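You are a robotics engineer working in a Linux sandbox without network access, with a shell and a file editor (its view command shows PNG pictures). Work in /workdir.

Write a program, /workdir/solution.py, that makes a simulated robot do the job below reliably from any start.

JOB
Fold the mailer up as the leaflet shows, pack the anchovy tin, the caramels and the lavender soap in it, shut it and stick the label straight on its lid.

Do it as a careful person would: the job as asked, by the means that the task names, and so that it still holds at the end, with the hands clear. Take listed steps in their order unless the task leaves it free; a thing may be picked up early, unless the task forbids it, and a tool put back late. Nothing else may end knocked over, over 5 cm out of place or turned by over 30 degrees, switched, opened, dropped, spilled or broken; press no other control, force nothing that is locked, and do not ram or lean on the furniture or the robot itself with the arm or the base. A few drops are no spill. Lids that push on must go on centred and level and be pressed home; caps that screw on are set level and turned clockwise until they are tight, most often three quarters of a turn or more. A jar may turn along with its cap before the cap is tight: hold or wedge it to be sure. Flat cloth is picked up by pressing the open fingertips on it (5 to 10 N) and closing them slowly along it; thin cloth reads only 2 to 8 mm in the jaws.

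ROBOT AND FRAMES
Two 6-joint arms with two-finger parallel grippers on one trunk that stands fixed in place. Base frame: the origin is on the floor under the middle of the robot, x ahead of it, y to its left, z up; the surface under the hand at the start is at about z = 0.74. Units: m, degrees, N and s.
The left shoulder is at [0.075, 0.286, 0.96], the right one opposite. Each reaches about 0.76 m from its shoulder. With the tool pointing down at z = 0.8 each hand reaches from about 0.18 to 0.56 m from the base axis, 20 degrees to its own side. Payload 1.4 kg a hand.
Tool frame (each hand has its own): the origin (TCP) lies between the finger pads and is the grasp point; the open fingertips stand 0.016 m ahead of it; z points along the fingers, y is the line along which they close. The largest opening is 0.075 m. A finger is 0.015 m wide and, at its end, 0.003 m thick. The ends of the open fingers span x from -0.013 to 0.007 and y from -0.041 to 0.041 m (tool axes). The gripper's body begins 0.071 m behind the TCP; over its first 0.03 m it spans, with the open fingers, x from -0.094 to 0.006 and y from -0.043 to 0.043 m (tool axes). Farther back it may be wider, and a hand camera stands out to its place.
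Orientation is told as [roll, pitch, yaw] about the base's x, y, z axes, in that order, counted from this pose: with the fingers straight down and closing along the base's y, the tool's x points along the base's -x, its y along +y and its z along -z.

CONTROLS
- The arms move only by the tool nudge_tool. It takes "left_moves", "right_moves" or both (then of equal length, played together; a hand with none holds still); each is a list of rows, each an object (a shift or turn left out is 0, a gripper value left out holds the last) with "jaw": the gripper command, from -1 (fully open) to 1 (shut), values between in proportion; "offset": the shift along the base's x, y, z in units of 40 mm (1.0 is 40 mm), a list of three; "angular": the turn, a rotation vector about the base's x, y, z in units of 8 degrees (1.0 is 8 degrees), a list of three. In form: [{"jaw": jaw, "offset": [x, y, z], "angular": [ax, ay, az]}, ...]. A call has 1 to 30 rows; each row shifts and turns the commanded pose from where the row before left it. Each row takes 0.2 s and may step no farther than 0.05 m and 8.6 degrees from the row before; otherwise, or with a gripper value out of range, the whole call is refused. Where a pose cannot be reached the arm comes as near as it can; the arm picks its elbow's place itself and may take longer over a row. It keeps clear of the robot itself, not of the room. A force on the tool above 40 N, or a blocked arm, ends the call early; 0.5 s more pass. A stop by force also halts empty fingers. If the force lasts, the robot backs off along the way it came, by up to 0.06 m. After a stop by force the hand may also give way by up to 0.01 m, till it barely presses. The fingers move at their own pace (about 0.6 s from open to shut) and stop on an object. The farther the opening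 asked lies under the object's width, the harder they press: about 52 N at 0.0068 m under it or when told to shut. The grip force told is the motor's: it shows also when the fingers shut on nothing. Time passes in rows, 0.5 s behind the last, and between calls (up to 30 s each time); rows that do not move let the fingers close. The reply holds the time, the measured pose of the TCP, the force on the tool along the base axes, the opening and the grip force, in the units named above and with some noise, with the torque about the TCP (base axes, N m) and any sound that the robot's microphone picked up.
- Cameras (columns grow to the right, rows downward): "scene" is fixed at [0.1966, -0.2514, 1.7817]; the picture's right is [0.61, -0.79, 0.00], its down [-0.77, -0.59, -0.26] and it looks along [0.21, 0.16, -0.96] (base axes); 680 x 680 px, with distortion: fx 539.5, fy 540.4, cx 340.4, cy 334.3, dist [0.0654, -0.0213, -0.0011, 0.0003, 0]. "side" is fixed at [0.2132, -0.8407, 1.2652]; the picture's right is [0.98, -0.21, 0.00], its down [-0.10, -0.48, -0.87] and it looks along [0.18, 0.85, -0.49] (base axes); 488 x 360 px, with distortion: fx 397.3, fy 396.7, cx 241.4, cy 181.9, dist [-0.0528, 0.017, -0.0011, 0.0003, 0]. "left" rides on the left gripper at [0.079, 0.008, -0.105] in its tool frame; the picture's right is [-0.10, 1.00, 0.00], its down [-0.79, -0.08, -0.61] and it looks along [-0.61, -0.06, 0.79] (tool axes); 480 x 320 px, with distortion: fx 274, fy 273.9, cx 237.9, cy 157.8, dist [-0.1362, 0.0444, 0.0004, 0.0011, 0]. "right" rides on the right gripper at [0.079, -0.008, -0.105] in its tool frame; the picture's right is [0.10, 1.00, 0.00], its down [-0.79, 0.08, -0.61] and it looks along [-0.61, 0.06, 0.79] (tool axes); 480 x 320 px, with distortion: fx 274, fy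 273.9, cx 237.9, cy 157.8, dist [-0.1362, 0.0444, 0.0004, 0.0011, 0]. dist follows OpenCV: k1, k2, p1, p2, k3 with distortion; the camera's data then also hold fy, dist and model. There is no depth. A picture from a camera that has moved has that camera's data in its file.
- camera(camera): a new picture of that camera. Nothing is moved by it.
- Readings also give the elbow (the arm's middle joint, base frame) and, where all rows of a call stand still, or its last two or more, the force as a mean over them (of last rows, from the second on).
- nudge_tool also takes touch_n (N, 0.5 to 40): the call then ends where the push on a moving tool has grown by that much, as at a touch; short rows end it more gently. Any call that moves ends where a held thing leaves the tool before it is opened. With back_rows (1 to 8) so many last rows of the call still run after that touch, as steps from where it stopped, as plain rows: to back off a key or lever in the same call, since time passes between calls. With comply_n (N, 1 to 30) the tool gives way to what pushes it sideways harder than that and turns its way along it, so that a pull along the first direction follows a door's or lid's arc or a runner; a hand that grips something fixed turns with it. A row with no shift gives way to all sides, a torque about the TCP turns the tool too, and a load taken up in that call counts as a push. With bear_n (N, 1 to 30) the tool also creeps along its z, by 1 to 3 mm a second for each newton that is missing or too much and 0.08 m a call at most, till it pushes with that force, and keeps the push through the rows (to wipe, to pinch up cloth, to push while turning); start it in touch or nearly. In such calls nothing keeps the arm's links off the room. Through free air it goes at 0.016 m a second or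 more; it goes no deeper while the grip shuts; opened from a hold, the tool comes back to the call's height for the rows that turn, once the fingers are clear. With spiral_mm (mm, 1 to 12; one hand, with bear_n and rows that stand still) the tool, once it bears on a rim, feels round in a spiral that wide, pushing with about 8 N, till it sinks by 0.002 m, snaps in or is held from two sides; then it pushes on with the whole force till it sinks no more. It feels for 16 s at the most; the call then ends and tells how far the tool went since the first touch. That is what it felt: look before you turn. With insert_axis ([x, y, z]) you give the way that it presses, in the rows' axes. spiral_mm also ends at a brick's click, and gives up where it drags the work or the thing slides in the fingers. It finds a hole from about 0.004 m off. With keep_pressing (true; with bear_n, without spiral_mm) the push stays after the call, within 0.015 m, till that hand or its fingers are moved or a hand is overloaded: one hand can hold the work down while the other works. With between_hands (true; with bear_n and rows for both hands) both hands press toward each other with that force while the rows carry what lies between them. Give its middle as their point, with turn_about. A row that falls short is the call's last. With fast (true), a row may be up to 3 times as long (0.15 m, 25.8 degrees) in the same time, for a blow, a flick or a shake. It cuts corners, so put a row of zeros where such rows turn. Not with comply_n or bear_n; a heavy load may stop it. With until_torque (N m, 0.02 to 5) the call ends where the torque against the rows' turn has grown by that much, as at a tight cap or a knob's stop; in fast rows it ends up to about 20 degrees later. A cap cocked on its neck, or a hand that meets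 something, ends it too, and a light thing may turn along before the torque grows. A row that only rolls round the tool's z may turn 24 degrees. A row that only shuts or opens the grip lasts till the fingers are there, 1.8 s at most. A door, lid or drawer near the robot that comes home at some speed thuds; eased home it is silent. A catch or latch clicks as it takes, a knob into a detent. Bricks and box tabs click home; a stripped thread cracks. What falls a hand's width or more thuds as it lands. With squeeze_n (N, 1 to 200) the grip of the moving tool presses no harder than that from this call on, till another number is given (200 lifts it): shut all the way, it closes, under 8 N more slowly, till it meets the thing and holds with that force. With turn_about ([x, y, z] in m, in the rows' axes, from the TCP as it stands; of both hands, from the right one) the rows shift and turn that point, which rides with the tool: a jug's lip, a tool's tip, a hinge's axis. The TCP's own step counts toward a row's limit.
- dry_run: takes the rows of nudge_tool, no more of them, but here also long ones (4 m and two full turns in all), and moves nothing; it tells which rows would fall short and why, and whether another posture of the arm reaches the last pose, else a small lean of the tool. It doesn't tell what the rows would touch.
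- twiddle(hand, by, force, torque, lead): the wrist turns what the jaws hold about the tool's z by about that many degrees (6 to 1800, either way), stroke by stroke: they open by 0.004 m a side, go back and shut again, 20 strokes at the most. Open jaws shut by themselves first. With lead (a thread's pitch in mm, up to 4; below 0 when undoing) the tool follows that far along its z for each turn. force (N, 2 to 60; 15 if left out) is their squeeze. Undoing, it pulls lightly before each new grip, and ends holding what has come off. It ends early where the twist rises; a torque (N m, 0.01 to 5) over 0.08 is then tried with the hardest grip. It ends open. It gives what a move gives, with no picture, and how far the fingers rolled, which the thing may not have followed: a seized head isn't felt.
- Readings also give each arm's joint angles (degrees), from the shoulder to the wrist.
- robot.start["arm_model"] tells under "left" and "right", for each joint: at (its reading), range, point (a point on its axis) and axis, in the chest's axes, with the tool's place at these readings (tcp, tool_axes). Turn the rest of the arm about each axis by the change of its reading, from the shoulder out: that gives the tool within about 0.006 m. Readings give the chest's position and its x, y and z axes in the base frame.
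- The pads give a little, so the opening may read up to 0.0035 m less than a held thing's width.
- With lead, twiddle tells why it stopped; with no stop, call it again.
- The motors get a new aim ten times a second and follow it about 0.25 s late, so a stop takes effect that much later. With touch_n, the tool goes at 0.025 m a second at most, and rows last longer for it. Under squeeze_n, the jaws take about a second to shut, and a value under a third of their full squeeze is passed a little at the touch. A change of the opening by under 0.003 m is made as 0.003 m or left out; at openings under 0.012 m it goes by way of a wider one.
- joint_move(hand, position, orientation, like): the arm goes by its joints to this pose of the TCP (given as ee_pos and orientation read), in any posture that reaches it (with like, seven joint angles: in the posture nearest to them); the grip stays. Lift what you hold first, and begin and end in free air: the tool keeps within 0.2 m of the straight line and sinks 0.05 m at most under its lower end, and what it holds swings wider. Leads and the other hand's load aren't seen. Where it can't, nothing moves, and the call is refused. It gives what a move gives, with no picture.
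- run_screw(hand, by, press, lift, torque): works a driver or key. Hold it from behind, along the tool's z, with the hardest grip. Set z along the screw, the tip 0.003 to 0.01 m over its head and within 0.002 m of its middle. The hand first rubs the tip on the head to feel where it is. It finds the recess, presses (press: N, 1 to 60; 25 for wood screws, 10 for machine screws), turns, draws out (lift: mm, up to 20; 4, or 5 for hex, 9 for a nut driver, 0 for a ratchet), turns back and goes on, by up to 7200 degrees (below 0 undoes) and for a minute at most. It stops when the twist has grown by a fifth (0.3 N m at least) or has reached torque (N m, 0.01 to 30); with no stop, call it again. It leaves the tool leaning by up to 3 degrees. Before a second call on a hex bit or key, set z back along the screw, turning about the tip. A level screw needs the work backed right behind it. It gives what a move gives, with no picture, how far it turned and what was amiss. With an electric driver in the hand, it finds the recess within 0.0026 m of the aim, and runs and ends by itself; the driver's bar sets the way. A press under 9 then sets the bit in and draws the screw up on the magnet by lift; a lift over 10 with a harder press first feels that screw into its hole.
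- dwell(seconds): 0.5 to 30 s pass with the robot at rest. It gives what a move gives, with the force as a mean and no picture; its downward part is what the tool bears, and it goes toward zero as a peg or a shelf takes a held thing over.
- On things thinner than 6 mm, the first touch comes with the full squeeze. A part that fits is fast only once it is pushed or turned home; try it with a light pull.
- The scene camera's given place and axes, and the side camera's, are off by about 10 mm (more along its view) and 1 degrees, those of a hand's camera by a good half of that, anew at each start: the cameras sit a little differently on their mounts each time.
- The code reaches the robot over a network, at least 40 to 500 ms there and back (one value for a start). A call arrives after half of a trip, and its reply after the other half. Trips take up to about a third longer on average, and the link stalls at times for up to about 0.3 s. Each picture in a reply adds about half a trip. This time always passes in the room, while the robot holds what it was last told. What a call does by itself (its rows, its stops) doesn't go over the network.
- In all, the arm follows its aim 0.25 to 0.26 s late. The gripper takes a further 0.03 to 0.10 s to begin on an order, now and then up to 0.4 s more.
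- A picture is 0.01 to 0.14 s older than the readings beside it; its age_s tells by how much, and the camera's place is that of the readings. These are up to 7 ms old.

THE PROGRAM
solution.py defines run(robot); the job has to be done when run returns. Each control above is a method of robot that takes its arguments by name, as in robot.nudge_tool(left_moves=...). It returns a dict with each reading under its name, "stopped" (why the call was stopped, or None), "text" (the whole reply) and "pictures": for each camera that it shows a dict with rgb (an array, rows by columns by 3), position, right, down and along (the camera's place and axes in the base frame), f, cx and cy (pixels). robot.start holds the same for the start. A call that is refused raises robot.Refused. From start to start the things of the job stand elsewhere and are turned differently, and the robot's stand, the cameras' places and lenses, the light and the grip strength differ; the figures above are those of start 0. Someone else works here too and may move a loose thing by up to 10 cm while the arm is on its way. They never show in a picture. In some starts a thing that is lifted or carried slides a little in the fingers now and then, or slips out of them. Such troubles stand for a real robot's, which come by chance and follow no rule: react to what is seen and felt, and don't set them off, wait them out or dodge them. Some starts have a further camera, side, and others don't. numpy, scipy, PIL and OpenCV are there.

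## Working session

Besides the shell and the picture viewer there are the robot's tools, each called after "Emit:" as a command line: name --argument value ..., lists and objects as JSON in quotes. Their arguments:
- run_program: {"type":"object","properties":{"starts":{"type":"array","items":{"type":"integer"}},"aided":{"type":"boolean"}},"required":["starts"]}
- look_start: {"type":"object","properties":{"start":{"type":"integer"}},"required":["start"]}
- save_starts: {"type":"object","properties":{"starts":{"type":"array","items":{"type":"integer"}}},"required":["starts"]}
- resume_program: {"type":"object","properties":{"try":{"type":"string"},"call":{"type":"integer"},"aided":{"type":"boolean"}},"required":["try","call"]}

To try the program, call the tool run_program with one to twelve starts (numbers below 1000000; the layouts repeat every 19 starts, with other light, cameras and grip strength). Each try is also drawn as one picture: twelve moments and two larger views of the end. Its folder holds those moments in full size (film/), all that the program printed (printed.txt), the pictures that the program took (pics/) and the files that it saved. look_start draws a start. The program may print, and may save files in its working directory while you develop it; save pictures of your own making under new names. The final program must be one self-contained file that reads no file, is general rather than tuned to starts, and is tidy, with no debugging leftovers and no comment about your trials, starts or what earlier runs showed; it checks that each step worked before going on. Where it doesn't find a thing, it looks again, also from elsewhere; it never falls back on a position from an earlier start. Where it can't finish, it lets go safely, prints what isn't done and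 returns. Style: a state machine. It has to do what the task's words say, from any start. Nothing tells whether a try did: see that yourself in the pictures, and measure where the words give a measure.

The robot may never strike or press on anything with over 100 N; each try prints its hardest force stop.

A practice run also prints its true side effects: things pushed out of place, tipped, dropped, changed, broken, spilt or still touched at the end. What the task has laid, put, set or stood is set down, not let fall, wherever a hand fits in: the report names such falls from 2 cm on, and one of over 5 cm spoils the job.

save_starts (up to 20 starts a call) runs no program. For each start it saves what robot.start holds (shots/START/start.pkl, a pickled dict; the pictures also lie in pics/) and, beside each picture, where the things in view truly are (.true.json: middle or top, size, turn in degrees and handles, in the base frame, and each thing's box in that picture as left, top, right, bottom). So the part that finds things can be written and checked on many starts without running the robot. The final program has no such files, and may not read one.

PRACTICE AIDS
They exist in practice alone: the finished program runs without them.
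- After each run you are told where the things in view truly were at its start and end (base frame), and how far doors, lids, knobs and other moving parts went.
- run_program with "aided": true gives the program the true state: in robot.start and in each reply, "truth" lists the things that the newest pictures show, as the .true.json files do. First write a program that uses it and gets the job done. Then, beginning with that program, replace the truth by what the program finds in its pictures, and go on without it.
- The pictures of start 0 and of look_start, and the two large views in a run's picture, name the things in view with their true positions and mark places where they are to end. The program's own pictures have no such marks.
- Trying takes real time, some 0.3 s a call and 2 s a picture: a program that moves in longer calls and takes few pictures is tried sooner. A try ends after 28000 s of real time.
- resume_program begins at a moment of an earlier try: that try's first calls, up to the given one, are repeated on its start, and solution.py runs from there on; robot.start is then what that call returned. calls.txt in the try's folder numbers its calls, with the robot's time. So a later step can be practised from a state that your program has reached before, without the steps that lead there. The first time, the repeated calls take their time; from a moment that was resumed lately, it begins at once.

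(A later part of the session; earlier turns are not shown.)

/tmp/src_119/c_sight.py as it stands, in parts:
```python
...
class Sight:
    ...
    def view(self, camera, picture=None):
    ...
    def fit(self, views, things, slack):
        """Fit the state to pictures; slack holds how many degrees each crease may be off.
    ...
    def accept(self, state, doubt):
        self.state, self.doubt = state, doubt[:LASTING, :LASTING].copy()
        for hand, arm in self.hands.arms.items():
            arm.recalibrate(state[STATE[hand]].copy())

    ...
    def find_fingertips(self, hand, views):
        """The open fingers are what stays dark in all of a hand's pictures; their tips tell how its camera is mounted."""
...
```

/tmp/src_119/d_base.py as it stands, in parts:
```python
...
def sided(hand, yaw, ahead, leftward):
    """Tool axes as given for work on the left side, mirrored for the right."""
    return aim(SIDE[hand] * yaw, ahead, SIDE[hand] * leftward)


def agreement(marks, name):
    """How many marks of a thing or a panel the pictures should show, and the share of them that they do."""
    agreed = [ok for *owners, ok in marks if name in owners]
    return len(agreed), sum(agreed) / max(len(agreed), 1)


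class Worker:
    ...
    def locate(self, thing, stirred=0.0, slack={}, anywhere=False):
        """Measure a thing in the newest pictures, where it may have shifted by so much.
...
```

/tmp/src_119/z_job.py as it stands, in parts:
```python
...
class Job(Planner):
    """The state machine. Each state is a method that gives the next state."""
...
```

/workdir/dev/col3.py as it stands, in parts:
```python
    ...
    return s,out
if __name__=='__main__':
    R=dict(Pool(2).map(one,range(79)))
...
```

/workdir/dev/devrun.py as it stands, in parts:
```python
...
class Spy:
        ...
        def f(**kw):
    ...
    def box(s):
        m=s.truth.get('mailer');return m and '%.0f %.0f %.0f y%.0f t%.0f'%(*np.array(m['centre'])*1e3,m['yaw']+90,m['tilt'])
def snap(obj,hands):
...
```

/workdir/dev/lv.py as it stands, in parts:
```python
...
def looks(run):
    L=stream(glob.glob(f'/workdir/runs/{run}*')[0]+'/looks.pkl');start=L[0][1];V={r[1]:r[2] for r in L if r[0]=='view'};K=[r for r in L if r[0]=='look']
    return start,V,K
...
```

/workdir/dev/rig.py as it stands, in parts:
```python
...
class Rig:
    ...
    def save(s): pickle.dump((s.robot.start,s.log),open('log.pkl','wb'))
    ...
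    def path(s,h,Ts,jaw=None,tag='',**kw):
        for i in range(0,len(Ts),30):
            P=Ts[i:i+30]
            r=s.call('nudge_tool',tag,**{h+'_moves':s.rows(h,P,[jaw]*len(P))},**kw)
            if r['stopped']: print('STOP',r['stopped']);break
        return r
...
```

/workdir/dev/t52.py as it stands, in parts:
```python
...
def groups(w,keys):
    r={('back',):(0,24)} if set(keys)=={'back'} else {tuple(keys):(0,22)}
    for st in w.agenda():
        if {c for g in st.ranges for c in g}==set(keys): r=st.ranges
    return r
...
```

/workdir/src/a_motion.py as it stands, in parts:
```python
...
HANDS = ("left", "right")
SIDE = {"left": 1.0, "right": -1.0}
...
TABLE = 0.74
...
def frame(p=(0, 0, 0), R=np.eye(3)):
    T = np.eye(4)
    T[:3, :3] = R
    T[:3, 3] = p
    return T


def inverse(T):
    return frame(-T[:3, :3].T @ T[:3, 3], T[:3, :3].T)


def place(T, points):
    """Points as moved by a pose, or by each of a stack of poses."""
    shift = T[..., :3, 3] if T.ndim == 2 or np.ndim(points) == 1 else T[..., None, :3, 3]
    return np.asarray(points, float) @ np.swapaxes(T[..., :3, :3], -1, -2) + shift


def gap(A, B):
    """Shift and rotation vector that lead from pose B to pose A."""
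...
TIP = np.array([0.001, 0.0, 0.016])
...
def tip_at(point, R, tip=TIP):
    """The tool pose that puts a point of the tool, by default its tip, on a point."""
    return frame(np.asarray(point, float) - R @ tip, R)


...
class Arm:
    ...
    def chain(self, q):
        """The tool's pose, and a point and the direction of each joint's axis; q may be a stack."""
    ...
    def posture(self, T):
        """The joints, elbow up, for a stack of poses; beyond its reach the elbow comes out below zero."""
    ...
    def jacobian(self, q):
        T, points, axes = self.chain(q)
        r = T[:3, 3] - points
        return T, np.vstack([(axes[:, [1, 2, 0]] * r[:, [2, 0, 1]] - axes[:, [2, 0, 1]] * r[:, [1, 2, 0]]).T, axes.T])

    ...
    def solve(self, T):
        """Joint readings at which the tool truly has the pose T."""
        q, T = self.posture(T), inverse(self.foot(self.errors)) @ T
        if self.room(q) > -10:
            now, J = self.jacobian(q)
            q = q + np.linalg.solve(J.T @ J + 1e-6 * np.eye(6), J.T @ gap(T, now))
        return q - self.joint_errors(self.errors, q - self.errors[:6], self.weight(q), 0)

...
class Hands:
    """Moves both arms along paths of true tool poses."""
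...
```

```bash
cd /workdir; sed -n 150,414p src/c_sight.py
```

```text
# and for one look, the creases and what else is amiss in each picture (pose, and width of edges).
CAMERAS = ("scene", "side") + HANDS
STATE = spans({"left": 36, "right": 36, "scene": 6, "side": 6, **{name: 3 for name in COLOURS}, "creases": len(CREASES),
               **{camera + " picture": 7 for camera in CAMERAS}})
LASTING, WHOLE = STATE["creases"].start, STATE["right picture"].stop
PICTURE_DOUBT = {camera: [0.0003] * 3 + [0.003 if camera in HANDS else 0.0001] * 3 + [0.3] for camera in CAMERAS}


class Sight:
    """Keeps track of where the things are, and of the errors of arms and cameras, by fitting edges to pictures."""

    def __init__(self, hands):
        self.hands = hands
        self.cameras = [c for c in CAMERAS if c in hands.robot.start["pictures"]]
        self.state = np.zeros(WHOLE)
        sizes = np.r_[ERROR_SIZES, ERROR_SIZES, ([0.012] * 3 + [0.014] * 3) * 2, [0.01] * 3 * len(COLOURS)]
        self.doubt = np.diag(sizes ** 2)
        self.heights = {}  # of the things that are known and lie still
        self.root = "floor"  # the panel that lies on the table

    def pose(self, thing, state=None):
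        x, y, yaw = (self.state if state is None else state)[STATE[thing]]
        return frame([x, y, self.heights[thing]], turn(yaw * UP))

    def suppose(self, thing, pose, shift=0.0, swing=0.0):
        """Take a thing to have gone to a pose, give or take a shift and a swing in degrees."""
        span = STATE[thing]
        self.state[span], self.heights[thing] = (pose[0, 3], pose[1, 3], np.radians(heading(pose))), pose[2, 3]
        self.doubt[span, span] += np.diag([shift, shift, np.radians(swing)]) ** 2

    def view(self, camera, picture=None):
        view = View(camera, picture or self.hands.picture(camera), self.hands)
        pose = self.camera(view, self.state)[0]
        view.hide(pose, np.c_[[0.11] * 21, np.linspace(-0.5, 0.5, 21), [0.83] * 21], [0.055] * 21)
        for hand, arm in self.hands.arms.items():
            q = arm.q + arm.joint_errors(arm.errors, arm.q, arm.weight(arm.q), arm.play)
            points = arm.chain(q)[1]
            balls = np.vstack([balls_at(arm, q, arm.opening), place(arm.foot(arm.errors), np.linspace(points[1], points[2], 5))])
            view.hide(pose, balls, np.r_[RADII, [0.05] * 5] + (0.002 if hand == camera else 0.005))
        return view

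    def camera(self, view, state):
        """A camera's pose, and the twist that each number of the state gives it."""
        twists, span, own = np.zeros((WHOLE, 6)), STATE[view.camera], STATE[view.camera + " picture"]
        errors = state[span]
        if view.camera in HANDS:
            arm, (q, weight, play) = self.hands[view.camera], view.joints
            pose = arm.true_pose(errors, *view.joints) @ view.mount @ frame(errors[30:33], turn(errors[33:]))
            joints = twist(*arm.chain(q + arm.joint_errors(errors, *view.joints))[1:])
            twists[span][:30] = np.vstack([joints * np.reshape(k, (-1, 1)) for k in (1, q - arm.middle, weight, play)] + [np.eye(6)])
        else:
            pose = view.told @ frame(errors[:3], turn(errors[3:]))
        pose = pose @ frame(state[own][:3], turn(state[own][3:6]))
        twists[span][-6:] = twists[own][:6] = np.vstack([np.c_[pose[:3, :3].T, np.zeros((3, 3))], twist(pose[:3, 3], pose[:3, :3].T)])
        return pose, twists

    def parts(self, state):
        """The parts that lie still, their poses, and the twist that each number of the state gives them."""
        parts = [part for part in PARTS if part.thing in self.heights and part.thing != "leaflet"]
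        things = {name: self.pose(name, state) for name in self.heights}
        panels = folded(dict(zip(CREASES, np.degrees(state[STATE["creases"]]))))
        base = things.get("mailer", np.eye(4)) @ inverse(panels[self.root])
        poses = np.array([base @ panels[p.name] if p.thing == "mailer" else things[p.thing] @ p.pose for p in parts])
        creases = np.array([twist(place(base @ panels[c], PANELS[c][1]), (base @ panels[c])[:3, :3] @ np.cross(PANELS[c][2], UP))
                            for c in CREASES])
        twists = np.zeros((len(parts), WHOLE, 6))
        for part, own in zip(parts, twists):
            own[STATE[part.thing]] = np.eye(6)[0], np.eye(6)[1], twist(things[part.thing][:3, 3], UP)
            if part.thing == "mailer":
                own[STATE["creases"]] = creases * [[(c in hinges(part.name)) - (c in hinges(self.root))] for c in CREASES]
        return parts, poses, twists

    def marks(self, view, state, placed, wanted):
        """The marks of the wanted parts that a picture should show as an edge of their colour, or as a thin line in it."""
        (parts, poses, twists), (camera, camera_twists) = placed, self.camera(view, state)
        found = []
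        for k, (part, pose) in enumerate(zip(parts, poses)):
            if wanted(part):
                eye, points, outward = place(inverse(pose), camera[:3, 3]), part.marks[:, :3], part.marks[:, 3:6]
                facing = ((eye - points) * outward).sum(1) > 0
                near = ~facing if part.thing in GOODS else np.full(len(points), eye[2] > 0)
                found.append(np.c_[place(pose, points + np.outer(near, part.thickness * UP)),
                                   place(pose, points + np.outer(~near, part.thickness * UP)), outward @ pose[:3, :3].T,
                                   np.cross(outward, UP) @ pose[:3, :3].T, facing * part.marks[:, 6], [k] * len(points)])
        found = np.vstack(found)
        found = found[view.clear(view.pixels(camera, found[:, :3]))]
        if not len(found):
            return None
        points, behind, outward, along, cut, owner = *np.split(found[:, :12], 4, 1), found[:, 12] > 0, found[:, 13].astype(int)
        pixels = view.pixels(camera, points)
        slopes = np.stack([view.pixels(camera, points + step) - pixels for step in 1e-4 * np.eye(3)], 1) / 1e-4
        across = unit(np.einsum("ni,nij->nj", along, slopes))[:, ::-1] * [1, -1]
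        pull = np.einsum("nij,nj->ni", slopes, across)
        way = np.sign((pull * outward).sum(1))[:, None]
        across, pull = across * way, pull * way
        width = cut * (pull * (behind - points)).sum(1)
        probes = np.c_[np.tile([-2.5, -0.8, 1.0, 3.0], (len(points), 1)), width / 2, width + 2.5]
        planes = np.array([part.planes @ inverse(pose) for part, pose in zip(parts, poses)])
        met, face = cast(camera[:3, 3], view.rays(camera, pixels[:, None] + probes[..., None] * across[:, None]), planes)
        met, face = met.reshape(probes.shape), face.reshape(probes.shape)
        kinds = np.array([p.thing + " block" * (p.name == "block") for p in parts] + [""])
        tinted = (kinds[met] == kinds[owner, None]) & ~np.array([p.cut for p in parts])[met, face]
        inside = tinted[:, 0] & tinted[:, 1] & (met[:, 1] == owner)
        thin = inside & (width > 0.7) & (width < 4) & (met[:, 4] == owner) & tinted[:, 5]
        seen = thin | inside & ~tinted[:, 2] & ~tinted[:, 3]
        seen &= (kinds[owner] != "feeder") | (kinds[met[:, 3]] == "feeder block")
        points, pixels = np.where(thin[:, None], (points + behind) / 2, points), pixels + (thin * width / 2)[:, None] * across
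        wrench = np.c_[pull, np.cross(points, pull)][seen]
        rows = np.einsum("nkj,nj->nk", twists[owner[seen]], wrench) - wrench @ camera_twists.T
        rows[:, STATE[view.camera + " picture"].stop - 1] = ~thin[seen]
        return {"view": view, "pixels": pixels[seen], "across": across[seen], "thin": thin[seen], "rows": rows,
                "state": state.copy(), "thing": kinds[owner[seen]], "part": np.array([p.name for p in parts])[owner[seen]],
                "noise": np.hypot(0.25, length(pull[seen]) * np.where(kinds[owner[seen]] == "mailer", 0.0004, 0.0008))}

    def misses(self, marks, state, reach):
        """How far from its place at this state each mark is seen."""
        bias = STATE[marks["view"].camera + " picture"].stop - 1
        shift = marks["rows"] @ (state - marks["state"]) + marks["rows"][:, bias] * marks["state"][bias]
        pixels, misses = marks["pixels"] + shift[:, None] * marks["across"], np.empty(len(shift))
        for thing in set(marks["thing"]):
            own = marks["thing"] == thing
            misses[own] = marks["view"].edges(thing, pixels[own], marks["across"][own], marks["thin"][own], reach[own])
        return misses

    def all_marks(self, views, state, wanted):
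        placed = self.parts(state)
        return [m for m in (self.marks(view, state, placed, wanted) for view in views) if m and len(m["rows"])]

    def fit(self, views, things, slack):
        """Fit the state to pictures; slack holds how many degrees each crease may be off.

        Gives the state, its covariance, and for each mark its camera, thing, part and whether the picture agrees.
        """
        first = self.state.copy()
        first[STATE["creases"].stop:] = 0
        prior = np.diag(np.concatenate([np.zeros(LASTING), np.radians(slack)] + [PICTURE_DOUBT[c] for c in CAMERAS]) ** 2)
        prior[:LASTING, :LASTING] = self.doubt
        root, state, doubt = np.linalg.cholesky(prior), first, prior
        for k in range(9):
            if k in (0, 2, 4, 6):
                marks = self.all_marks(views, state, lambda part: part.thing in things and part.name != "block")
                if not marks:
                    return first, prior, []
                rows, noise = (np.concatenate([m[key] for m in marks]) for key in ("rows", "noise"))
                scaled = rows @ root
                widest = length(scaled)
            spread = np.maximum(np.sqrt(((rows @ doubt) * rows).sum(1)), widest * 0.55 ** k * (k < 7))
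            reach = np.split(np.minimum(2.5 * spread + 2.5, 45), np.cumsum([len(m["rows"]) for m in marks])[:-1])
            misses = np.concatenate([self.misses(m, state, r) for m, r in zip(marks, reach)])
            seen, misses = np.isfinite(misses), np.nan_to_num(misses)
            target = misses + rows @ (state - first)
            for scale in (1.0, 0.5, 0.25):
                size = np.hypot(noise, 0.7 * scale * spread * (k < 7))
                weights = seen / (1 + (misses / (2 * size)) ** 2) ** 2 / (5 * size ** 2)
                inner = np.linalg.inv(np.eye(WHOLE) + (scaled.T * weights) @ scaled)
                state = first + root @ inner @ (scaled.T @ (weights * target))
                misses = target - rows @ (state - first)
            doubt = root @ inner @ root.T
        agreed = seen & (abs(misses) < 0.6 + 2.5 * noise)
        labels = [(m["view"].camera, thing, part) for m in marks for thing, part in zip(m["thing"], m["part"])]
        return state, doubt, [(*label, ok) for label, ok in zip(labels, agreed)]

    def accept(self, state, doubt):
        self.state, self.doubt = state, doubt[:LASTING, :LASTING].copy()
        for hand, arm in self.hands.arms.items():
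            arm.recalibrate(state[STATE[hand]].copy())

    def scan(self, views, creases, angles, step, panel):
        """For each of these angles of some creases, how well the pictures agree with a panel and those that hang on it."""
        scores, spots = [], [STATE["creases"].start + CREASES.index(c) for c in creases]
        for angle in angles:
            state, score = self.state.copy(), 0.0
            state[spots], state[STATE["creases"].stop:] = np.radians(angle), 0
            for marks in self.all_marks(views, state, lambda part: part.thing == "mailer" and panel in hinges(part.name) + ["floor"]):
                swing = abs(marks["rows"][:, spots].sum(1)) * np.radians(step)
                score += np.where(np.isfinite(self.misses(marks, state, 1.5 + 2 * marks["noise"] + swing / 2)), 1, -0.6).sum()
            scores.append(score)
        return np.array(scores)

    def from_above(self, view, tests, grid):
        """A picture laid on a grid: above zero where it has a colour, below where it hasn't, zero where it can't be seen."""
        signs = (2 * view.coloured(tests) - 0.6) * (1 - view.hidden)
        return view.sample(signs, view.pixels(self.camera(view, self.state)[0], grid))

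    def outline(self, view, thing, pose, height):
        """A thing at a pose as a camera would lay it on a level plane: 1 on its colour, -1 round it, else 0."""
        eye, panels = self.camera(view, self.state)[0][:3, 3], folded(dict(zip(CREASES, np.degrees(self.state[STATE["creases"]]))))
        shapes = []
        for part in PARTS:
            if part.thing == thing:
                corners = place(pose @ (panels[part.name] if thing == "mailer" else part.pose), part.corners)
                laid = eye + (corners - eye) * ((eye[2] - height) / np.maximum(eye[2] - corners[:, 2:], 0.4 * (eye[2] - height)))
                shapes.append((np.round((laid - pose[:3, 3])[:, 1::-1] / GRID * 16).astype(np.int32), (thing, part.name) != ("feeder", "label")))
        half = max(abs(shape).max() for shape, _ in shapes) // 16 + 6
        inside, ring = np.zeros((2, 2 * half + 1, 2 * half + 1), np.uint8)
        for shape, own in shapes:
            cv2.fillConvexPoly(inside, cv2.convexHull(shape + 16 * half), int(own), shift=4)
            cv2.fillConvexPoly(ring, cv2.convexHull(shape + 16 * half), 1, shift=4)
        return 2.0 * np.float32(inside) - cv2.dilate(ring, np.ones((9, 9), np.uint8))

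    def find(self, views, thing, area, yaws, height=TABLE, edges=()):
        """Search an area (near, far, right, left) for a thing. Gives its likeliest pose, and how well it matches.

        What lies beyond the table's edges, or is much too large, is none of the goods.
        """
        level = height + {"mailer": CARD, "feeder": FEEDER_TOP, "leaflet": 0.0}.get(thing, 0.014)
        border, best = 0.45 if thing in ("mailer", "leaflet") else 0.18, (None, 0.0)
        grid = plane(*(np.array(area) + [-border, border] * 2), level)
        maps = [self.from_above(view, COLOURS[thing][0], grid) for view in views]
        for signs in maps * (thing in GOODS):
            _, blobs, sizes, _ = cv2.connectedComponentsWithStats(cv2.erode((signs > 0.7).astype(np.uint8), None))
            signs[(blobs > 0) & (sizes[:, 2:4].max(1) * GRID > 0.17)[blobs]] = 0
            for normal, offset in edges:
                signs[grid @ normal < offset - 0.02] = 0
        margin, middle = round(border / GRID), (np.mean(area[:2]), np.mean(area[2:]))
        for _ in range(2):
            best = (best[0], 0.0)
            for yaw in yaws:
                scores = 0
                for view, signs in zip(views, maps):
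                    shape = self.outline(view, thing, frame([*middle, height], rz(yaw)), level)
                    shape = np.where(shape > 0, 0.5 / (shape > 0).sum(), shape * 0.5 / (shape < 0).sum()).astype(np.float32)
                    match = cv2.filter2D(signs, -1, shape, borderType=cv2.BORDER_CONSTANT)
                    scores = scores + np.maximum(match[margin:-margin, margin:-margin], 0) ** 2
                x, y = np.unravel_index(scores.argmax(), scores.shape)
                if np.sqrt(scores[x, y]) > best[1]:
                    best = frame([area[0] + x * GRID, area[2] + y * GRID, height], rz(yaw)), np.sqrt(scores[x, y])
            if best[0] is None:
                break
            middle, yaws = best[0][:2, 3], heading(best[0]) + np.linspace(-1, 1, 9) * (yaws[1] - yaws[0])
        return best

    def table_edges(self, view):
        """The near and side edges of the table that show by their teal border, each as a normal into the table and its offset."""
        edges = []
        for facing, area in ((0, (0.1, 0.42, -0.6, 0.6)), (90, (0.15, 0.85, -0.9, -0.35)), (-90, (0.15, 0.85, 0.4, 0.95))):
            grid = plane(*area, TABLE)
            teal = grid[self.from_above(view, TEAL, grid) > 0.7]
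            normals = [rz(facing + a)[:, 0] for a in np.arange(-12, 12.1, 0.5)]
            counts = np.array([np.convolve(np.histogram(teal @ n, 600, (-300 * GRID, 300 * GRID))[0], np.ones(6), "valid") for n in normals])
            k, first = np.unravel_index(counts.argmax(), counts.shape)
            if counts.max() > 220:
                edges.append((normals[k], (first - 301) * GRID))
        return edges

    def find_fingertips(self, hand, views):
        """The open fingers are what stays dark in all of a hand's pictures; their tips tell how its camera is mounted."""
        view, span, zoom = views[0], slice(STATE[hand].stop - 6, STATE[hand].stop), 4
        bright = cv2.GaussianBlur(np.max([v.rgb.max(-1) for v in views], 0), (0, 0), 0.7)
        for tip in np.array([[0.0065, -0.039, 0.016], [0.0065, 0.039, 0.016]]):
            def pixel(errors):
                return view.pixels(view.mount @ frame(errors[:3], turn(errors[3:])), tip)

            expected = pixel(self.state[span])
            left, top = np.int32(expected - 36)
            window = cv2.resize(bright[top:top + 100, left:left + 72], None, fx=zoom, fy=zoom)
            dark = window < (np.percentile(window[-20 * zoom:], 15) + np.median(window[:30 * zoom])) / 2
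            _, blobs, sizes, _ = cv2.connectedComponentsWithStats(dark.astype(np.uint8))
            down, right = np.nonzero(blobs == 1 + sizes[1:, 4].argmax())
            seen = np.array([right[down < down.min() + 3 * zoom].mean() + 0.5, down.min()]) / zoom - 0.5 + [left, top]
            rows = np.zeros((2, LASTING))
            rows[:, span] = np.transpose([pixel(self.state[span] + step) - expected for step in 1e-5 * np.eye(6)]) / 1e-5
            gain = self.doubt @ rows.T @ np.linalg.inv(rows @ self.doubt @ rows.T + 0.7 ** 2 * np.eye(2))
            if down.min() > zoom:
                self.accept(self.state + np.pad(gain @ (seen - expected), (0, WHOLE - LASTING)), self.doubt - gain @ rows @ self.doubt)
```

```bash
cd /workdir/runs; python - <<'E'
from PIL import Image, ImageDraw
L=[('119_start353',n) for n in ('078_right','084_right','114_right','227_right','253_right','328_right')]+[('120_start353',n) for n in ('194_right','199_right','222_right')]
im=Image.new('RGB',(1440,960))
for k,(r,n) in enumerate(L):
    p=Image.open(f'{r}/pics/{n}.png').convert('RGB');ImageDraw.Draw(p).text((4,4),r+' '+n,fill='red');im.paste(p,(k%3*480,k//3*320))
im.save('/tmp/a.png')
L=[('119_start353',n) for n in ('015_left','018_left','021_left','023_left','026_left','028_left','031_left','033_left','040_right','043_right','045_right','048_right','050_right','053_right','055_right','058_right')]
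im=Image.new('RGB',(1440,960))
for k,(r,n) in enumerate(L):
    p=Image.open(f'{r}/pics/{n}.png').convert('RGB').resize((360,240));ImageDraw.Draw(p).text((4,4),n,fill='red');im.paste(p,(k%4*360,k//4*240))
im.save('/tmp/b.png')
E
for n in 119_start353/pics/078 119_start353/pics/227 119_start353/pics/328 120_start353/pics/194; do cut -c1-150 ${n}_right.json; echo; done; sed -n 1,149p ../src/c_sight.py
```

```text
{"position": [0.437, -0.0233, 0.8634], "right": [-0.4603, -0.8803, -0.1151], "down": [-0.5485, 0.1801, 0.8165], "along": [-0.698, 0.439, -0.5657], "f"

{"position": [0.3912, -0.066, 0.8632], "right": [-0.6956, -0.7132, -0.0868], "down": [-0.4664, 0.3565, 0.8095], "along": [-0.5464, 0.6036, -0.5806], "

{"position": [0.3901, -0.0654, 0.8624], "right": [-0.6936, -0.7154, -0.084], "down": [-0.4651, 0.3556, 0.8107], "along": [-0.5501, 0.6014, -0.5794], "

{"position": [0.3863, -0.0747, 0.8674], "right": [-0.6882, -0.7197, -0.0917], "down": [-0.473, 0.3493, 0.8088], "along": [-0.5501, 0.6001, -0.5808], "



# ---------------------------------------------------------------- seeing

class Part:
    """A convex piece of a thing, with marks along its edges at which pictures are measured."""

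    def __init__(self, thing, name, outline, thickness, pose=np.eye(4), creases=()):
        self.thing, self.name, self.thickness, self.pose = thing, name, thickness, pose
        outline = outline[cv2.convexHull(outline.astype(np.float32), returnPoints=False)[:, 0]]
        sides = np.roll(outline, -1, 0) - outline
        outward = unit(np.c_[sides[:, 1], -sides[:, 0], 0 * sides[:, 0]])
        cut = [thing == "mailer" and not any(abs((a + side / 2 - p[:2]) @ out[:2]) < 1e-4 for p, out in creases)
               for a, side in zip(outline, sides)]
        planes = np.r_[[[0, 0, -1, 0], [0, 0, 1, -thickness]], np.c_[outward, -(outward[:, :2] * outline).sum(1)]]
        self.planes, self.cut = np.resize(planes, (10, 4)), np.resize([False, False] + cut, 10)
        self.corners = np.r_[np.c_[outline, [0] * len(outline)], np.c_[outline, [thickness] * len(outline)]]
        marks = [(*(a + unit(side) * along), 0, *out, is_cut) for a, side, out, is_cut in zip(outline, sides, outward, cut)
                 for along in np.linspace(0.005, length(side) - 0.005, int(length(side) / 0.008))]
        self.marks = np.array([m for m in marks if not (name == "lid" and m[0] > 0.205 or name == "front" and abs(m[1]) < 0.014)])


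def make_parts():
    parts = [Part("mailer", name, outline, CARD, creases=[p[1:3] for n, p in PANELS.items() if p[0] and name in (n, p[0])])
             for name, (_, _, _, outline) in PANELS.items()]
    parts += [Part(name, name, rectangle(*good["size"][:2]), good["size"][2]) for name, good in GOODS.items()]
    parts += [Part("feeder", "block", FEEDER, FEEDER_TOP - 0.002), Part("feeder", "label", LABEL, 0.0002, frame(FEEDER_TOP * UP))]
    parts += [Part("label", "label", LABEL, 0.0002)]
    return parts + [Part("leaflet", "drawing", rectangle(0.046, 0.064) + [up, y], 0.0002, LEAFLET)
                    for up in (0.066, 0.195) for y in np.linspace(-0.157, 0.157, 5)]


PARTS = make_parts()
# For each thing: weights on red, green, blue and a constant that all give more than zero on it,
# weights that make it stand out from what is around it, and the least step that these make at its edge.
COLOURS = {
    "mailer": ([[-1.8, 0, 1, -0.06], [0, -1.22, 1, -0.03]], [-0.25, -0.75, 1], 0.13),
    "anchovy tin": ([[0.5, 0.5, -1.22, -0.08], [-0.7, 1, 0, 0]], [0.5, 0.5, -1], 0.13),
    "caramels": ([[1, -1.15, 0, -0.07], [1, 0, -1.2, 0], [0, -1, 1, 0.17]], [1, -1, 0], 0.14),
    "lavender soap": ([[0, -1.08, 1, -0.04], [1, -0.97, 0, 0], [-1, 0, 1, 0]], [0.5, -1, 0.5], 0.08),
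    "feeder": ([[-1, -1, -1, 2.1], [1.9, 0, -1, 0.05], [-1, 0, 0.98, 0]], [1, 0, 0], 0.25),
    "label": ([[1, 0, 0, -0.6]], [1, 0, 0], 0.25),
    "leaflet": ([[-1.14, 0, 1, -0.02], [0, -1.04, 1, 0]], [-1, 0, 1], 0.1),
}
TEAL = [[-1.35, 1, 0, -0.03], [0, 1, -0.8, 0], [-1.35, 0, 1, 0]]
GRID = 0.003


def twist(point, axis):
    """Velocity at the origin and spin of a turn about an axis through a point."""
    return np.concatenate([np.cross(point, axis), axis], -1)


def cast(origin, rays, planes):
    """For each ray, the first part that it meets (-1 for none) and the plane of that part."""
    slope = (rays.astype(np.float32) @ planes[..., :3].reshape(-1, 3).T.astype(np.float32)).reshape(len(rays), -1, 10)
    way = -(planes @ np.r_[origin, 1]).astype(np.float32) / (slope + np.float32(1e-12))
    entries = np.where(slope < 0, way, -np.inf)
    entry = entries.max(-1)
    entry[(entry > np.where(slope < 0, np.inf, way).min(-1)) | (entry < 0)] = np.inf
    each, first = np.arange(len(rays)), entry.argmin(1)
    return np.where(np.isfinite(entry[each, first]), first, -1), entries[each, first].argmax(-1)


class View:
    """A picture in which the table has its true colour, with what the robot hides in it."""

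    def __init__(self, camera, picture, hands):
        self.camera, self.size = camera, np.array(picture["rgb"].shape[1::-1])
        self.focal, self.middle = np.array([picture["f"], picture["fy"]]), np.array([picture["cx"], picture["cy"]])
        self.dist = np.array(picture["dist"], float)
        axes = Rotation.from_matrix(np.transpose([picture[k] for k in ("right", "down", "along")])).as_matrix()
        self.told = frame(picture["position"], axes)
        if camera in HANDS:
            arm = hands[camera]
            self.joints, self.mount = (arm.q, arm.weight(arm.q), arm.play), inverse(arm.chain(arm.q)[0]) @ self.told
        rgb = picture["rgb"].astype(np.float32)
        table = self.sample(rgb, self.pixels(self.told, plane(0.3, 0.65, -0.55, 0.55, TABLE, 0.008))).reshape(-1, 3)
        table = table[(table.max(1) < 1.5 * table.min(1)) & (table.min(1) > 80)]
        table = np.percentile(table, 60, axis=0) if len(table) > 40 else np.array([190, 181, 167])
        self.rgb = rgb * np.float32([1.05, 1.0, 0.92] / table)
        self.hidden, self.shades = np.zeros(rgb.shape[:2], np.float32), {}

    def pixels(self, pose, points):
        local = (points - pose[:3, 3]) @ pose[:3, :3]
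        x, y = np.moveaxis(local[..., :2] / np.maximum(local[..., 2:], 1e-3), -1, 0)
        k1, k2, p1, p2, k3 = self.dist
        r2 = x * x + y * y
        swell = 1 + r2 * (k1 + r2 * (k2 + r2 * k3))
        bent = np.stack([x * swell + 2 * p1 * x * y + p2 * (r2 + 2 * x * x), y * swell + p1 * (r2 + 2 * y * y) + 2 * p2 * x * y], -1)
        return np.where((r2 < 2.8)[..., None] & (local[..., 2:] > 0.01), bent * self.focal + self.middle, -999.0)

    def rays(self, pose, pixels):
        flat = cv2.undistortPoints(((pixels - self.middle) / self.focal).reshape(-1, 1, 2), np.eye(3), self.dist)[:, 0]
        return np.c_[flat, np.ones(len(flat))] @ pose[:3, :3].T

    @staticmethod
    def sample(image, pixels, outside=0.0):
        return cv2.remap(image, pixels.astype(np.float32), None, cv2.INTER_LINEAR, borderValue=(outside,) * 3)

    def hide(self, pose, balls, radii):
        for ball, radius, pixel in zip(balls - pose[:3, 3], radii, self.pixels(pose, balls)):
            if pixel[0] > -900 and length(ball) > radius + 0.03:
                size = self.focal[0] * radius * length(ball) / (ball @ pose[:3, 2]) ** 2
                cv2.circle(self.hidden, (int(pixel[0]), int(pixel[1])), int(size + 3), 1.0, -1)

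    def clear(self, pixels):
        return (self.sample(self.hidden, pixels[None], 1.0)[0] < 0.01) & ((pixels > 4) & (pixels < self.size - 5)).all(1)

    def coloured(self, tests):
        tests = np.array(tests, np.float32)
        return (self.rgb @ tests[:, :3].T + tests[:, 3] > 0).all(-1).astype(np.float32)

    def edges(self, thing, pixels, across, thin, reach):
        """How far along its normal the nearest edge, or thin line, lies from each pixel; NaN if none is within reach."""
        _, weights, least = COLOURS[thing]
        if thing not in self.shades:
            self.shades[thing] = self.rgb @ np.float32(weights)
        steps = np.arange(-int(reach.max()) - 4, int(reach.max()) + 4.1, 0.5)
        lines, along = pixels[:, None] + steps[:, None] * across[:, None], across[:, None, ::-1] * [1, -1]
        shade = sum(self.sample(self.shades[thing], lines + k * along, np.nan) for k in (-1.3, 0, 1.3)) / 3

        def at(k):
            return shade[:, 6 + k:shade.shape[1] - 6 + k]

        thin, steps = thin[:, None], steps[7:-7]
        strength = np.where(thin, (at(-5) + at(5)) / 2 - at(0), at(-2) - at(2))
        real = np.where(thin, np.minimum(at(-6), at(6)) - at(0) > 0.6 * least,
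                        (at(-5) - at(5) > least) & (at(5) < 0.6 * at(-5)) & (strength > 0.3 * (at(-5) - at(5))))
        before, peak, after = strength[:, :-2], strength[:, 1:-1], strength[:, 2:]
        distance = np.where(real[:, 1:-1] & (peak >= before) & (peak > after), abs(steps), np.inf)
        best = np.arange(len(pixels)), distance.argmin(1)
        offset = steps[best[1]] + 0.25 * (before - after)[best] / np.minimum((before + after - 2 * peak)[best], -1e-6)
        found = distance[best] <= reach
        return np.where(found & self.clear(pixels + np.where(found, offset, 0)[:, None] * across), offset, np.nan)


def plane(near, far, right, left, height, step=GRID):
    """A grid of points on a level plane."""
    x, y = np.meshgrid(np.arange(near, far, step), np.arange(right, left, step), indexing="ij")
    return np.stack([x, y, np.full(x.shape, height)], -1)


def spans(sizes):
    ends = np.cumsum(list(sizes.values()))
    return {name: slice(end - size, end) for (name, size), end in zip(sizes.items(), ends)}


# What is estimated: the errors of arms and cameras and the places of things, which last from look to look;
```

View /tmp/a.png

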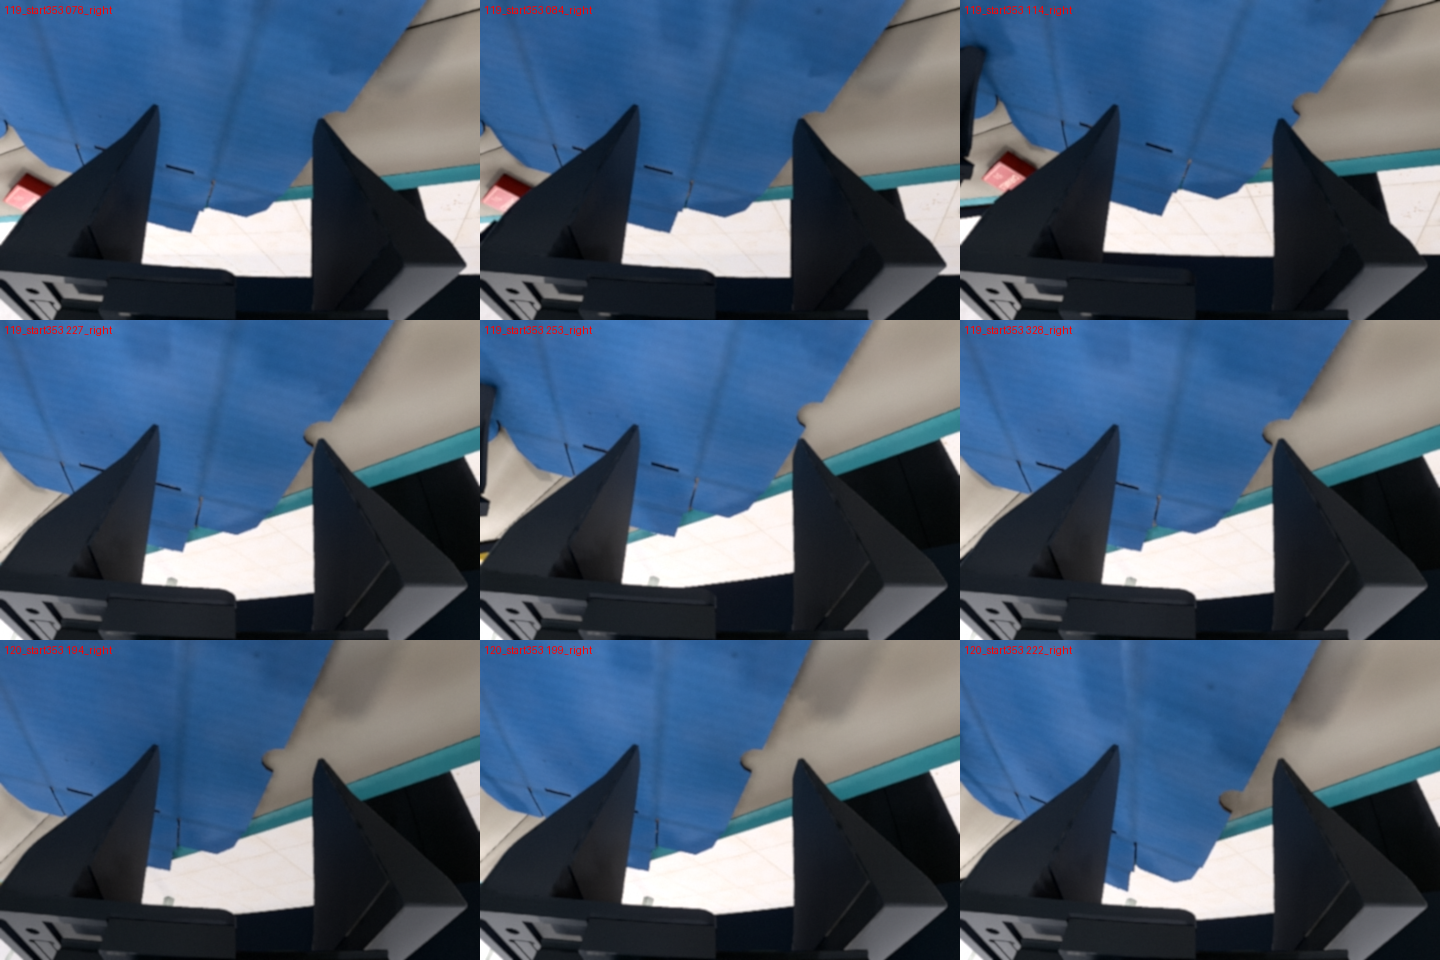

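View /tmp/b.png

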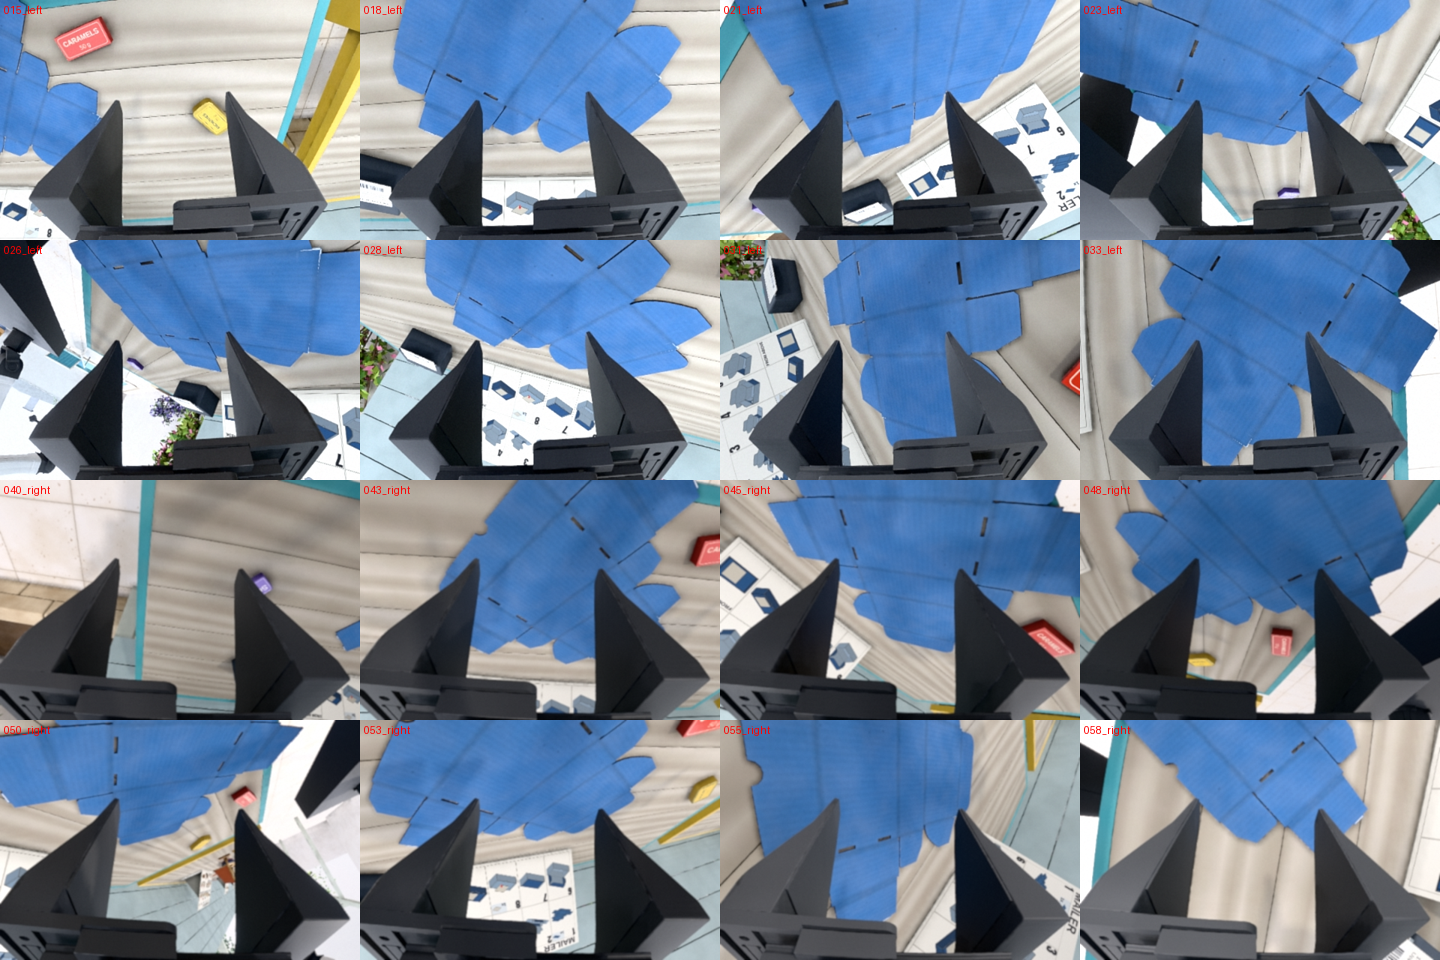

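```bash
cd /workdir/dev; cat > recal.py <<'E'
"""Replay the survey's calibration from the pictures of a run."""
from devrun import *
from sol import *
import json,time
cv2.setNumThreads(1)
START=pickle.load(open('/workdir/runs/120_start353/looks.pkl','rb'))[1]
def pic(path):
    d=json.load(open(path[:-4]+'.json'));d['rgb']=cv2.imread(path)[...,::-1].copy();return d
def told(p): return frame(p['position'],Rotation.from_matrix(np.transpose([p[k] for k in ('right','down','along')])).as_matrix())
class R: pass
def setup(run):
    r=R();r.start=dict(START);files=sorted(glob.glob(f'/workdir/runs/{run}/pics/*.png'),key=lambda f:int(f.split('/')[-1].split('_')[0]))
    cam=lambda f:f.split('_')[-1][:-4]
    r.start['pictures']={cam(f):pic(f) for f in files if '/000_' in f}
    hands=Hands(r);mounts={h:inverse(hands[h].chain(hands[h].q)[0])@told(START['pictures'][h]) for h in HANDS}
    files=[f for f in files if '/000_' not in f]
    def put(h,p):
        arm=hands[h];T=told(p)@inverse(mounts[h]);q=arm.posture(T)
        for _ in range(4):
            now,J=arm.jacobian(q);q=q+np.linalg.solve(J.T@J+1e-6*np.eye(6),J.T@gap(T,now))
        arm.play=np.where(abs(q-arm.q)>0.003,np.sign(q-arm.q),arm.play);arm.q=arm.goal_q=q;arm.opening=0.075
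    return hands,files,cam,put
def load(run):
    """Gives the worker and the views: first group, left, right, last group."""
    hands,files,cam,put=setup(run);w=Job(hands);groups=[];k=0
    while len([g for g in groups if g[0]=='lone'])<2 or groups[-1][0]=='lone':
        if cam(files[k])=='scene':
            n=len(w.sight.cameras);ps=[(cam(f),pic(f)) for f in files[k:k+n]];k+=n
            for c,p in ps:
                if c in HANDS: put(c,p)
            groups.append(('all',[w.sight.view(c,p) for c,p in ps]))
        else:
            h=cam(files[k]);vs=[]
            while cam(files[k])==h:
                p=pic(files[k]);put(h,p);vs.append(w.sight.view(h,p));k+=1
            groups.append(('lone',vs[1:]))
    return w,groups
def score(w,views):
    out=[]
    for v in views:
        w.views=[v];m=w.fit(['mailer'],{})[2];out.append(agreement(m,'mailer'))
    return out
def old(w,groups):
    log=[]
    for kind,views in groups:
        if kind=='all':
            w.views=views;log.append([w.locate('mailer',0.004,anywhere=True)])
        else:
            l=[]
            for v in views: w.views=[v];l.append(w.locate('mailer',0.0001))
            w.sight.find_fingertips(v.camera,views);log.append(l)
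    return log
def tips(w):
    """Where the mailer's front edge lies for each arm's readings: the read position that truly touches it."""
    out=[]
    for h in HANDS:
        a=w.hands[h];T=tip_at([0.30,0.03*SIDE[h],TABLE],sided(h,-70,5,-15));rel=inverse(w.box)@w.box0@T if hasattr(w,'box0') else T
        T=w.box@inverse(w.truth)@T
        out+=list(place(a.chain(a.solve(T))[0],TIP)*1e3-[300,30*SIDE[h],740])
    return np.array(out)
def report(w,groups):
    s=''
    for kind,views in groups:
        if kind=='lone':
            sc=score(w,views);s+=' | %.2f '%(sum(n*a for n,a in sc)/sum(n for n,a in sc))+' '.join('%2.0f'%(99*a) for n,a in sc)
    return s
if __name__=='__main__':
    for run in sys.argv[1:]:
        t0=time.time();w,g=load(run);log=old(w,g);w.truth=w.box
        print(run[4:],report(w,g),'| min seq %.2f'%min(min(l) for l in log),'%.0f %.0f'%tuple(w.box[:2,3]*1e3),tips(w),'%.0fs'%(time.time()-t0),flush=True)
E
cd /workdir/dev; (python recal.py 120_start353 119_start353 119_start352 119_start345 119_start346 118_start327 116_start327 > /tmp/r1.txt 2>&1 &) ; python recal.py 119_start342 119_start343 119_start344 119_start347 119_start348 119_start349 119_start350 > /tmp/r2.txt 2>&1; sleep 5; cat /tmp/r1.txt /tmp/r2.txt
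```

```text
start353  | 0.75 93 97 26 15 95 86 80 96 | 0.87 82 93 84 86 91 88 90 75 | min seq 0.00 374 109 [-11.   -5.    1.5  -2.7 -11.8  -2.1] 22s
start353  | 0.80 92 97 71  8 97 82 80 97 | 0.86 82 91 84 86 88 87 90 69 | min seq 0.00 378 112 [-16.5  -3.9   3.5  -4.4 -13.   -1.8] 30s
start352  | 0.98 97 94 98 98 98 97 96 96 | 0.93 92 89 98 94 95 88 92 92 | min seq 0.87 368 162 [  3.5 -10.8   1.1  10.   -8.4  -1.4] 12s
start345  | 0.91 83 89 98 95 93 82 94 93 | 0.94 87 96 89 94 95 94 94 93 | min seq 0.83 371 -39 [ 15.6 -15.2   4.7  16.3  11.2   3. ] 15s
start346  | 0.94 97 90 99 92  0 87 94 91 | 0.96 94 96 90 97 99 89 98 94 | min seq 0.00 251 41 [11.6  3.6 -0.7 13.2 16.   4.8] 17s
start327  | 0.94 94 99 99 93  0 87 92 91 | 0.76 86 91 82 55  0 90 66 64 | min seq 0.00 276 36 [-13.7   7.9  -0.7 -13.6  15.3   8.6] 13s
start327  | 0.94 92 98 99 94  0 88 90 93 | 0.75 87 91 85 55 33 68 81 67 | min seq 0.00 275 35 [-12.4   8.3  -0.9  -9.9  18.7   7.8] 11s
start342  | 0.97 95 92 99 99 99 95 96 95 | 0.96 92 94 98 97 98 90 94 93 | min seq 0.80 401 -54 [ 13.  -14.6   4.5  11.7   1.   -1. ] 20s
start343  | 0.91 86 89 99 90 88 95 88 | 0.94 90 90 94 93  0 94 96 | min seq 0.00 263 175 [ 8.4  0.9 -0.4  9.   7.4  0.7] 28s
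start344  | 0.93 93 96 88 91 92 92 93 93 | 0.93 82 92 88 94 95 92 96 98 | min seq 0.82 327 141 [  6.3 -18.7   4.1  18.    1.7   0.1] 14s
start347  | 0.93 87 94 99 92 99 87 93 91 | 0.93 86 89 92 94 98 87 92 97 | min seq 0.87 384 -59 [ 0.1 -5.5  2.3  4.  -6.9 -2.3] 15s
start348  | 0.95 94 90 97 98 98 90 | 0.96 97 98 92 99 91 97 | min seq 0.86 466 115 [-2.5  9.6 -2.2  0.7 -8.5 -1.5] 15s
start349  | 0.95 96 93 96 98 99 91 90 92 | 0.96 92 95 96 97 99 90 99 96 | min seq 0.80 374 78 [ 5.5  4.6 -1.7  3.9 -4.5 -1. ] 13s
start350  | 0.92 92 96 97 95 94 86 87 80 | 0.89 84 90 89 95 94 86 92 75 | min seq 0.77 395 70 [13.2 -8.8 -0.3 12.9  8.   3.3] 12s
```

```bash
cd /workdir/dev; cat > recal2.py <<'E'
from recal import *
def new(w,groups,enough=2):
    log=[]
    for kind,views in groups:
        if kind=='all':
            w.views=views;w.locate('mailer',0.004,anywhere=True)
        else:
            kept=w.sight.state.copy(),w.sight.doubt.copy();outs=[]
            for first in range(0,len(views),2):
                w.sight.accept(kept[0].copy(),kept[1]);w.sight.find_fingertips(views[0].camera,views)
                for v in views[first:]+views[:first]: w.views=[v];w.locate('mailer',0.0001)
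                sc=score(w,views);s=sum(n*a for n,a in sc)/sum(n for n,a in sc)
                outs.append((s,w.sight.state.copy(),w.sight.doubt.copy()))
                if s>enough: break
            log.append(' '.join('%.2f'%o[0] for o in outs));w.sight.accept(*max(outs,key=lambda o:o[0])[1:])
    return log
for run in sys.argv[1:]:
    t0=time.time();w,g=load(run);log=new(w,g);w.truth=w.box
    print(run[:3],run[9:],log,report(w,g),'%.0f %.0f'%tuple(w.box[:2,3]*1e3),tips(w),'%.0fs'%(time.time()-t0),flush=True)
E
(python recal2.py 120_start353 119_start353 119_start345 > /tmp/r1.txt 2>&1 &) ; python recal2.py 118_start327 116_start327 119_start350 119_start352 > /tmp/r2.txt 2>&1; sleep 8; cat /tmp/r1.txt /tmp/r2.txt
```

```text
120 353 ['0.93 0.80 0.94 0.94', '0.87 0.87 0.87 0.87']  | 0.08  2 13 12 18  2 18  4  3 | 0.10  3 11  2 40  6  3  2  5 380 128 [ 0.1  6.5  0.9  4.3 -1.7 -2.9] 91s
119 353 ['0.93 0.82 0.75 0.93', '0.85 0.85 0.86 0.86']  | 0.06  3 11 12  1  4 15  2  2 | 0.08  3  3  2 38  5  2  0  3 376 129 [ 4.   6.9  1.1  5.5  2.1 -3.7] 89s
119 345 ['0.91 0.91 0.91 0.92', '0.94 0.94 0.94 0.94']  | 0.92 83 89 98 95 93 82 95 93 | 0.94 88 96 91 93 95 94 96 95 372 -39 [ 15.3 -15.6   4.5  15.6   9.8   3.5] 70s
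118 327 ['0.94 0.95 0.94 0.95', '0.68 0.53 0.77 0.77']  | 0.95 94 99 99 94  0 87 92 92 | 0.74 87 78 45 60  0 95 84 72 275 36 [-12.3   8.   -0.8 -13.2  11.5   5.7] 89s
116 327 ['0.94 0.94 0.94 0.94', '0.64 0.69 0.75 0.69']  | 0.94 92 96 99 94  0 88 90 93 | 0.74 87 87 48 64 36 83 83 72 274 37 [-12.1   7.1  -0.9 -11.9  12.5   6.3] 86s
119 350 ['0.92 0.92 0.92 0.92', '0.90 0.90 0.90 0.90']  | 0.92 92 96 97 95 94 86 88 81 | 0.90 85 90 89 96 95 86 93 75 395 70 [13.3 -8.7 -0.3 12.8  8.   3.2] 72s
119 352 ['0.98 0.98 0.98 0.98', '0.93 0.93 0.93 0.93']  | 0.98 96 94 98 98 98 98 97 95 | 0.93 92 89 98 94 95 88 92 92 368 162 [  3.6 -10.9   0.9  10.1  -8.2  -1.6] 18s
```

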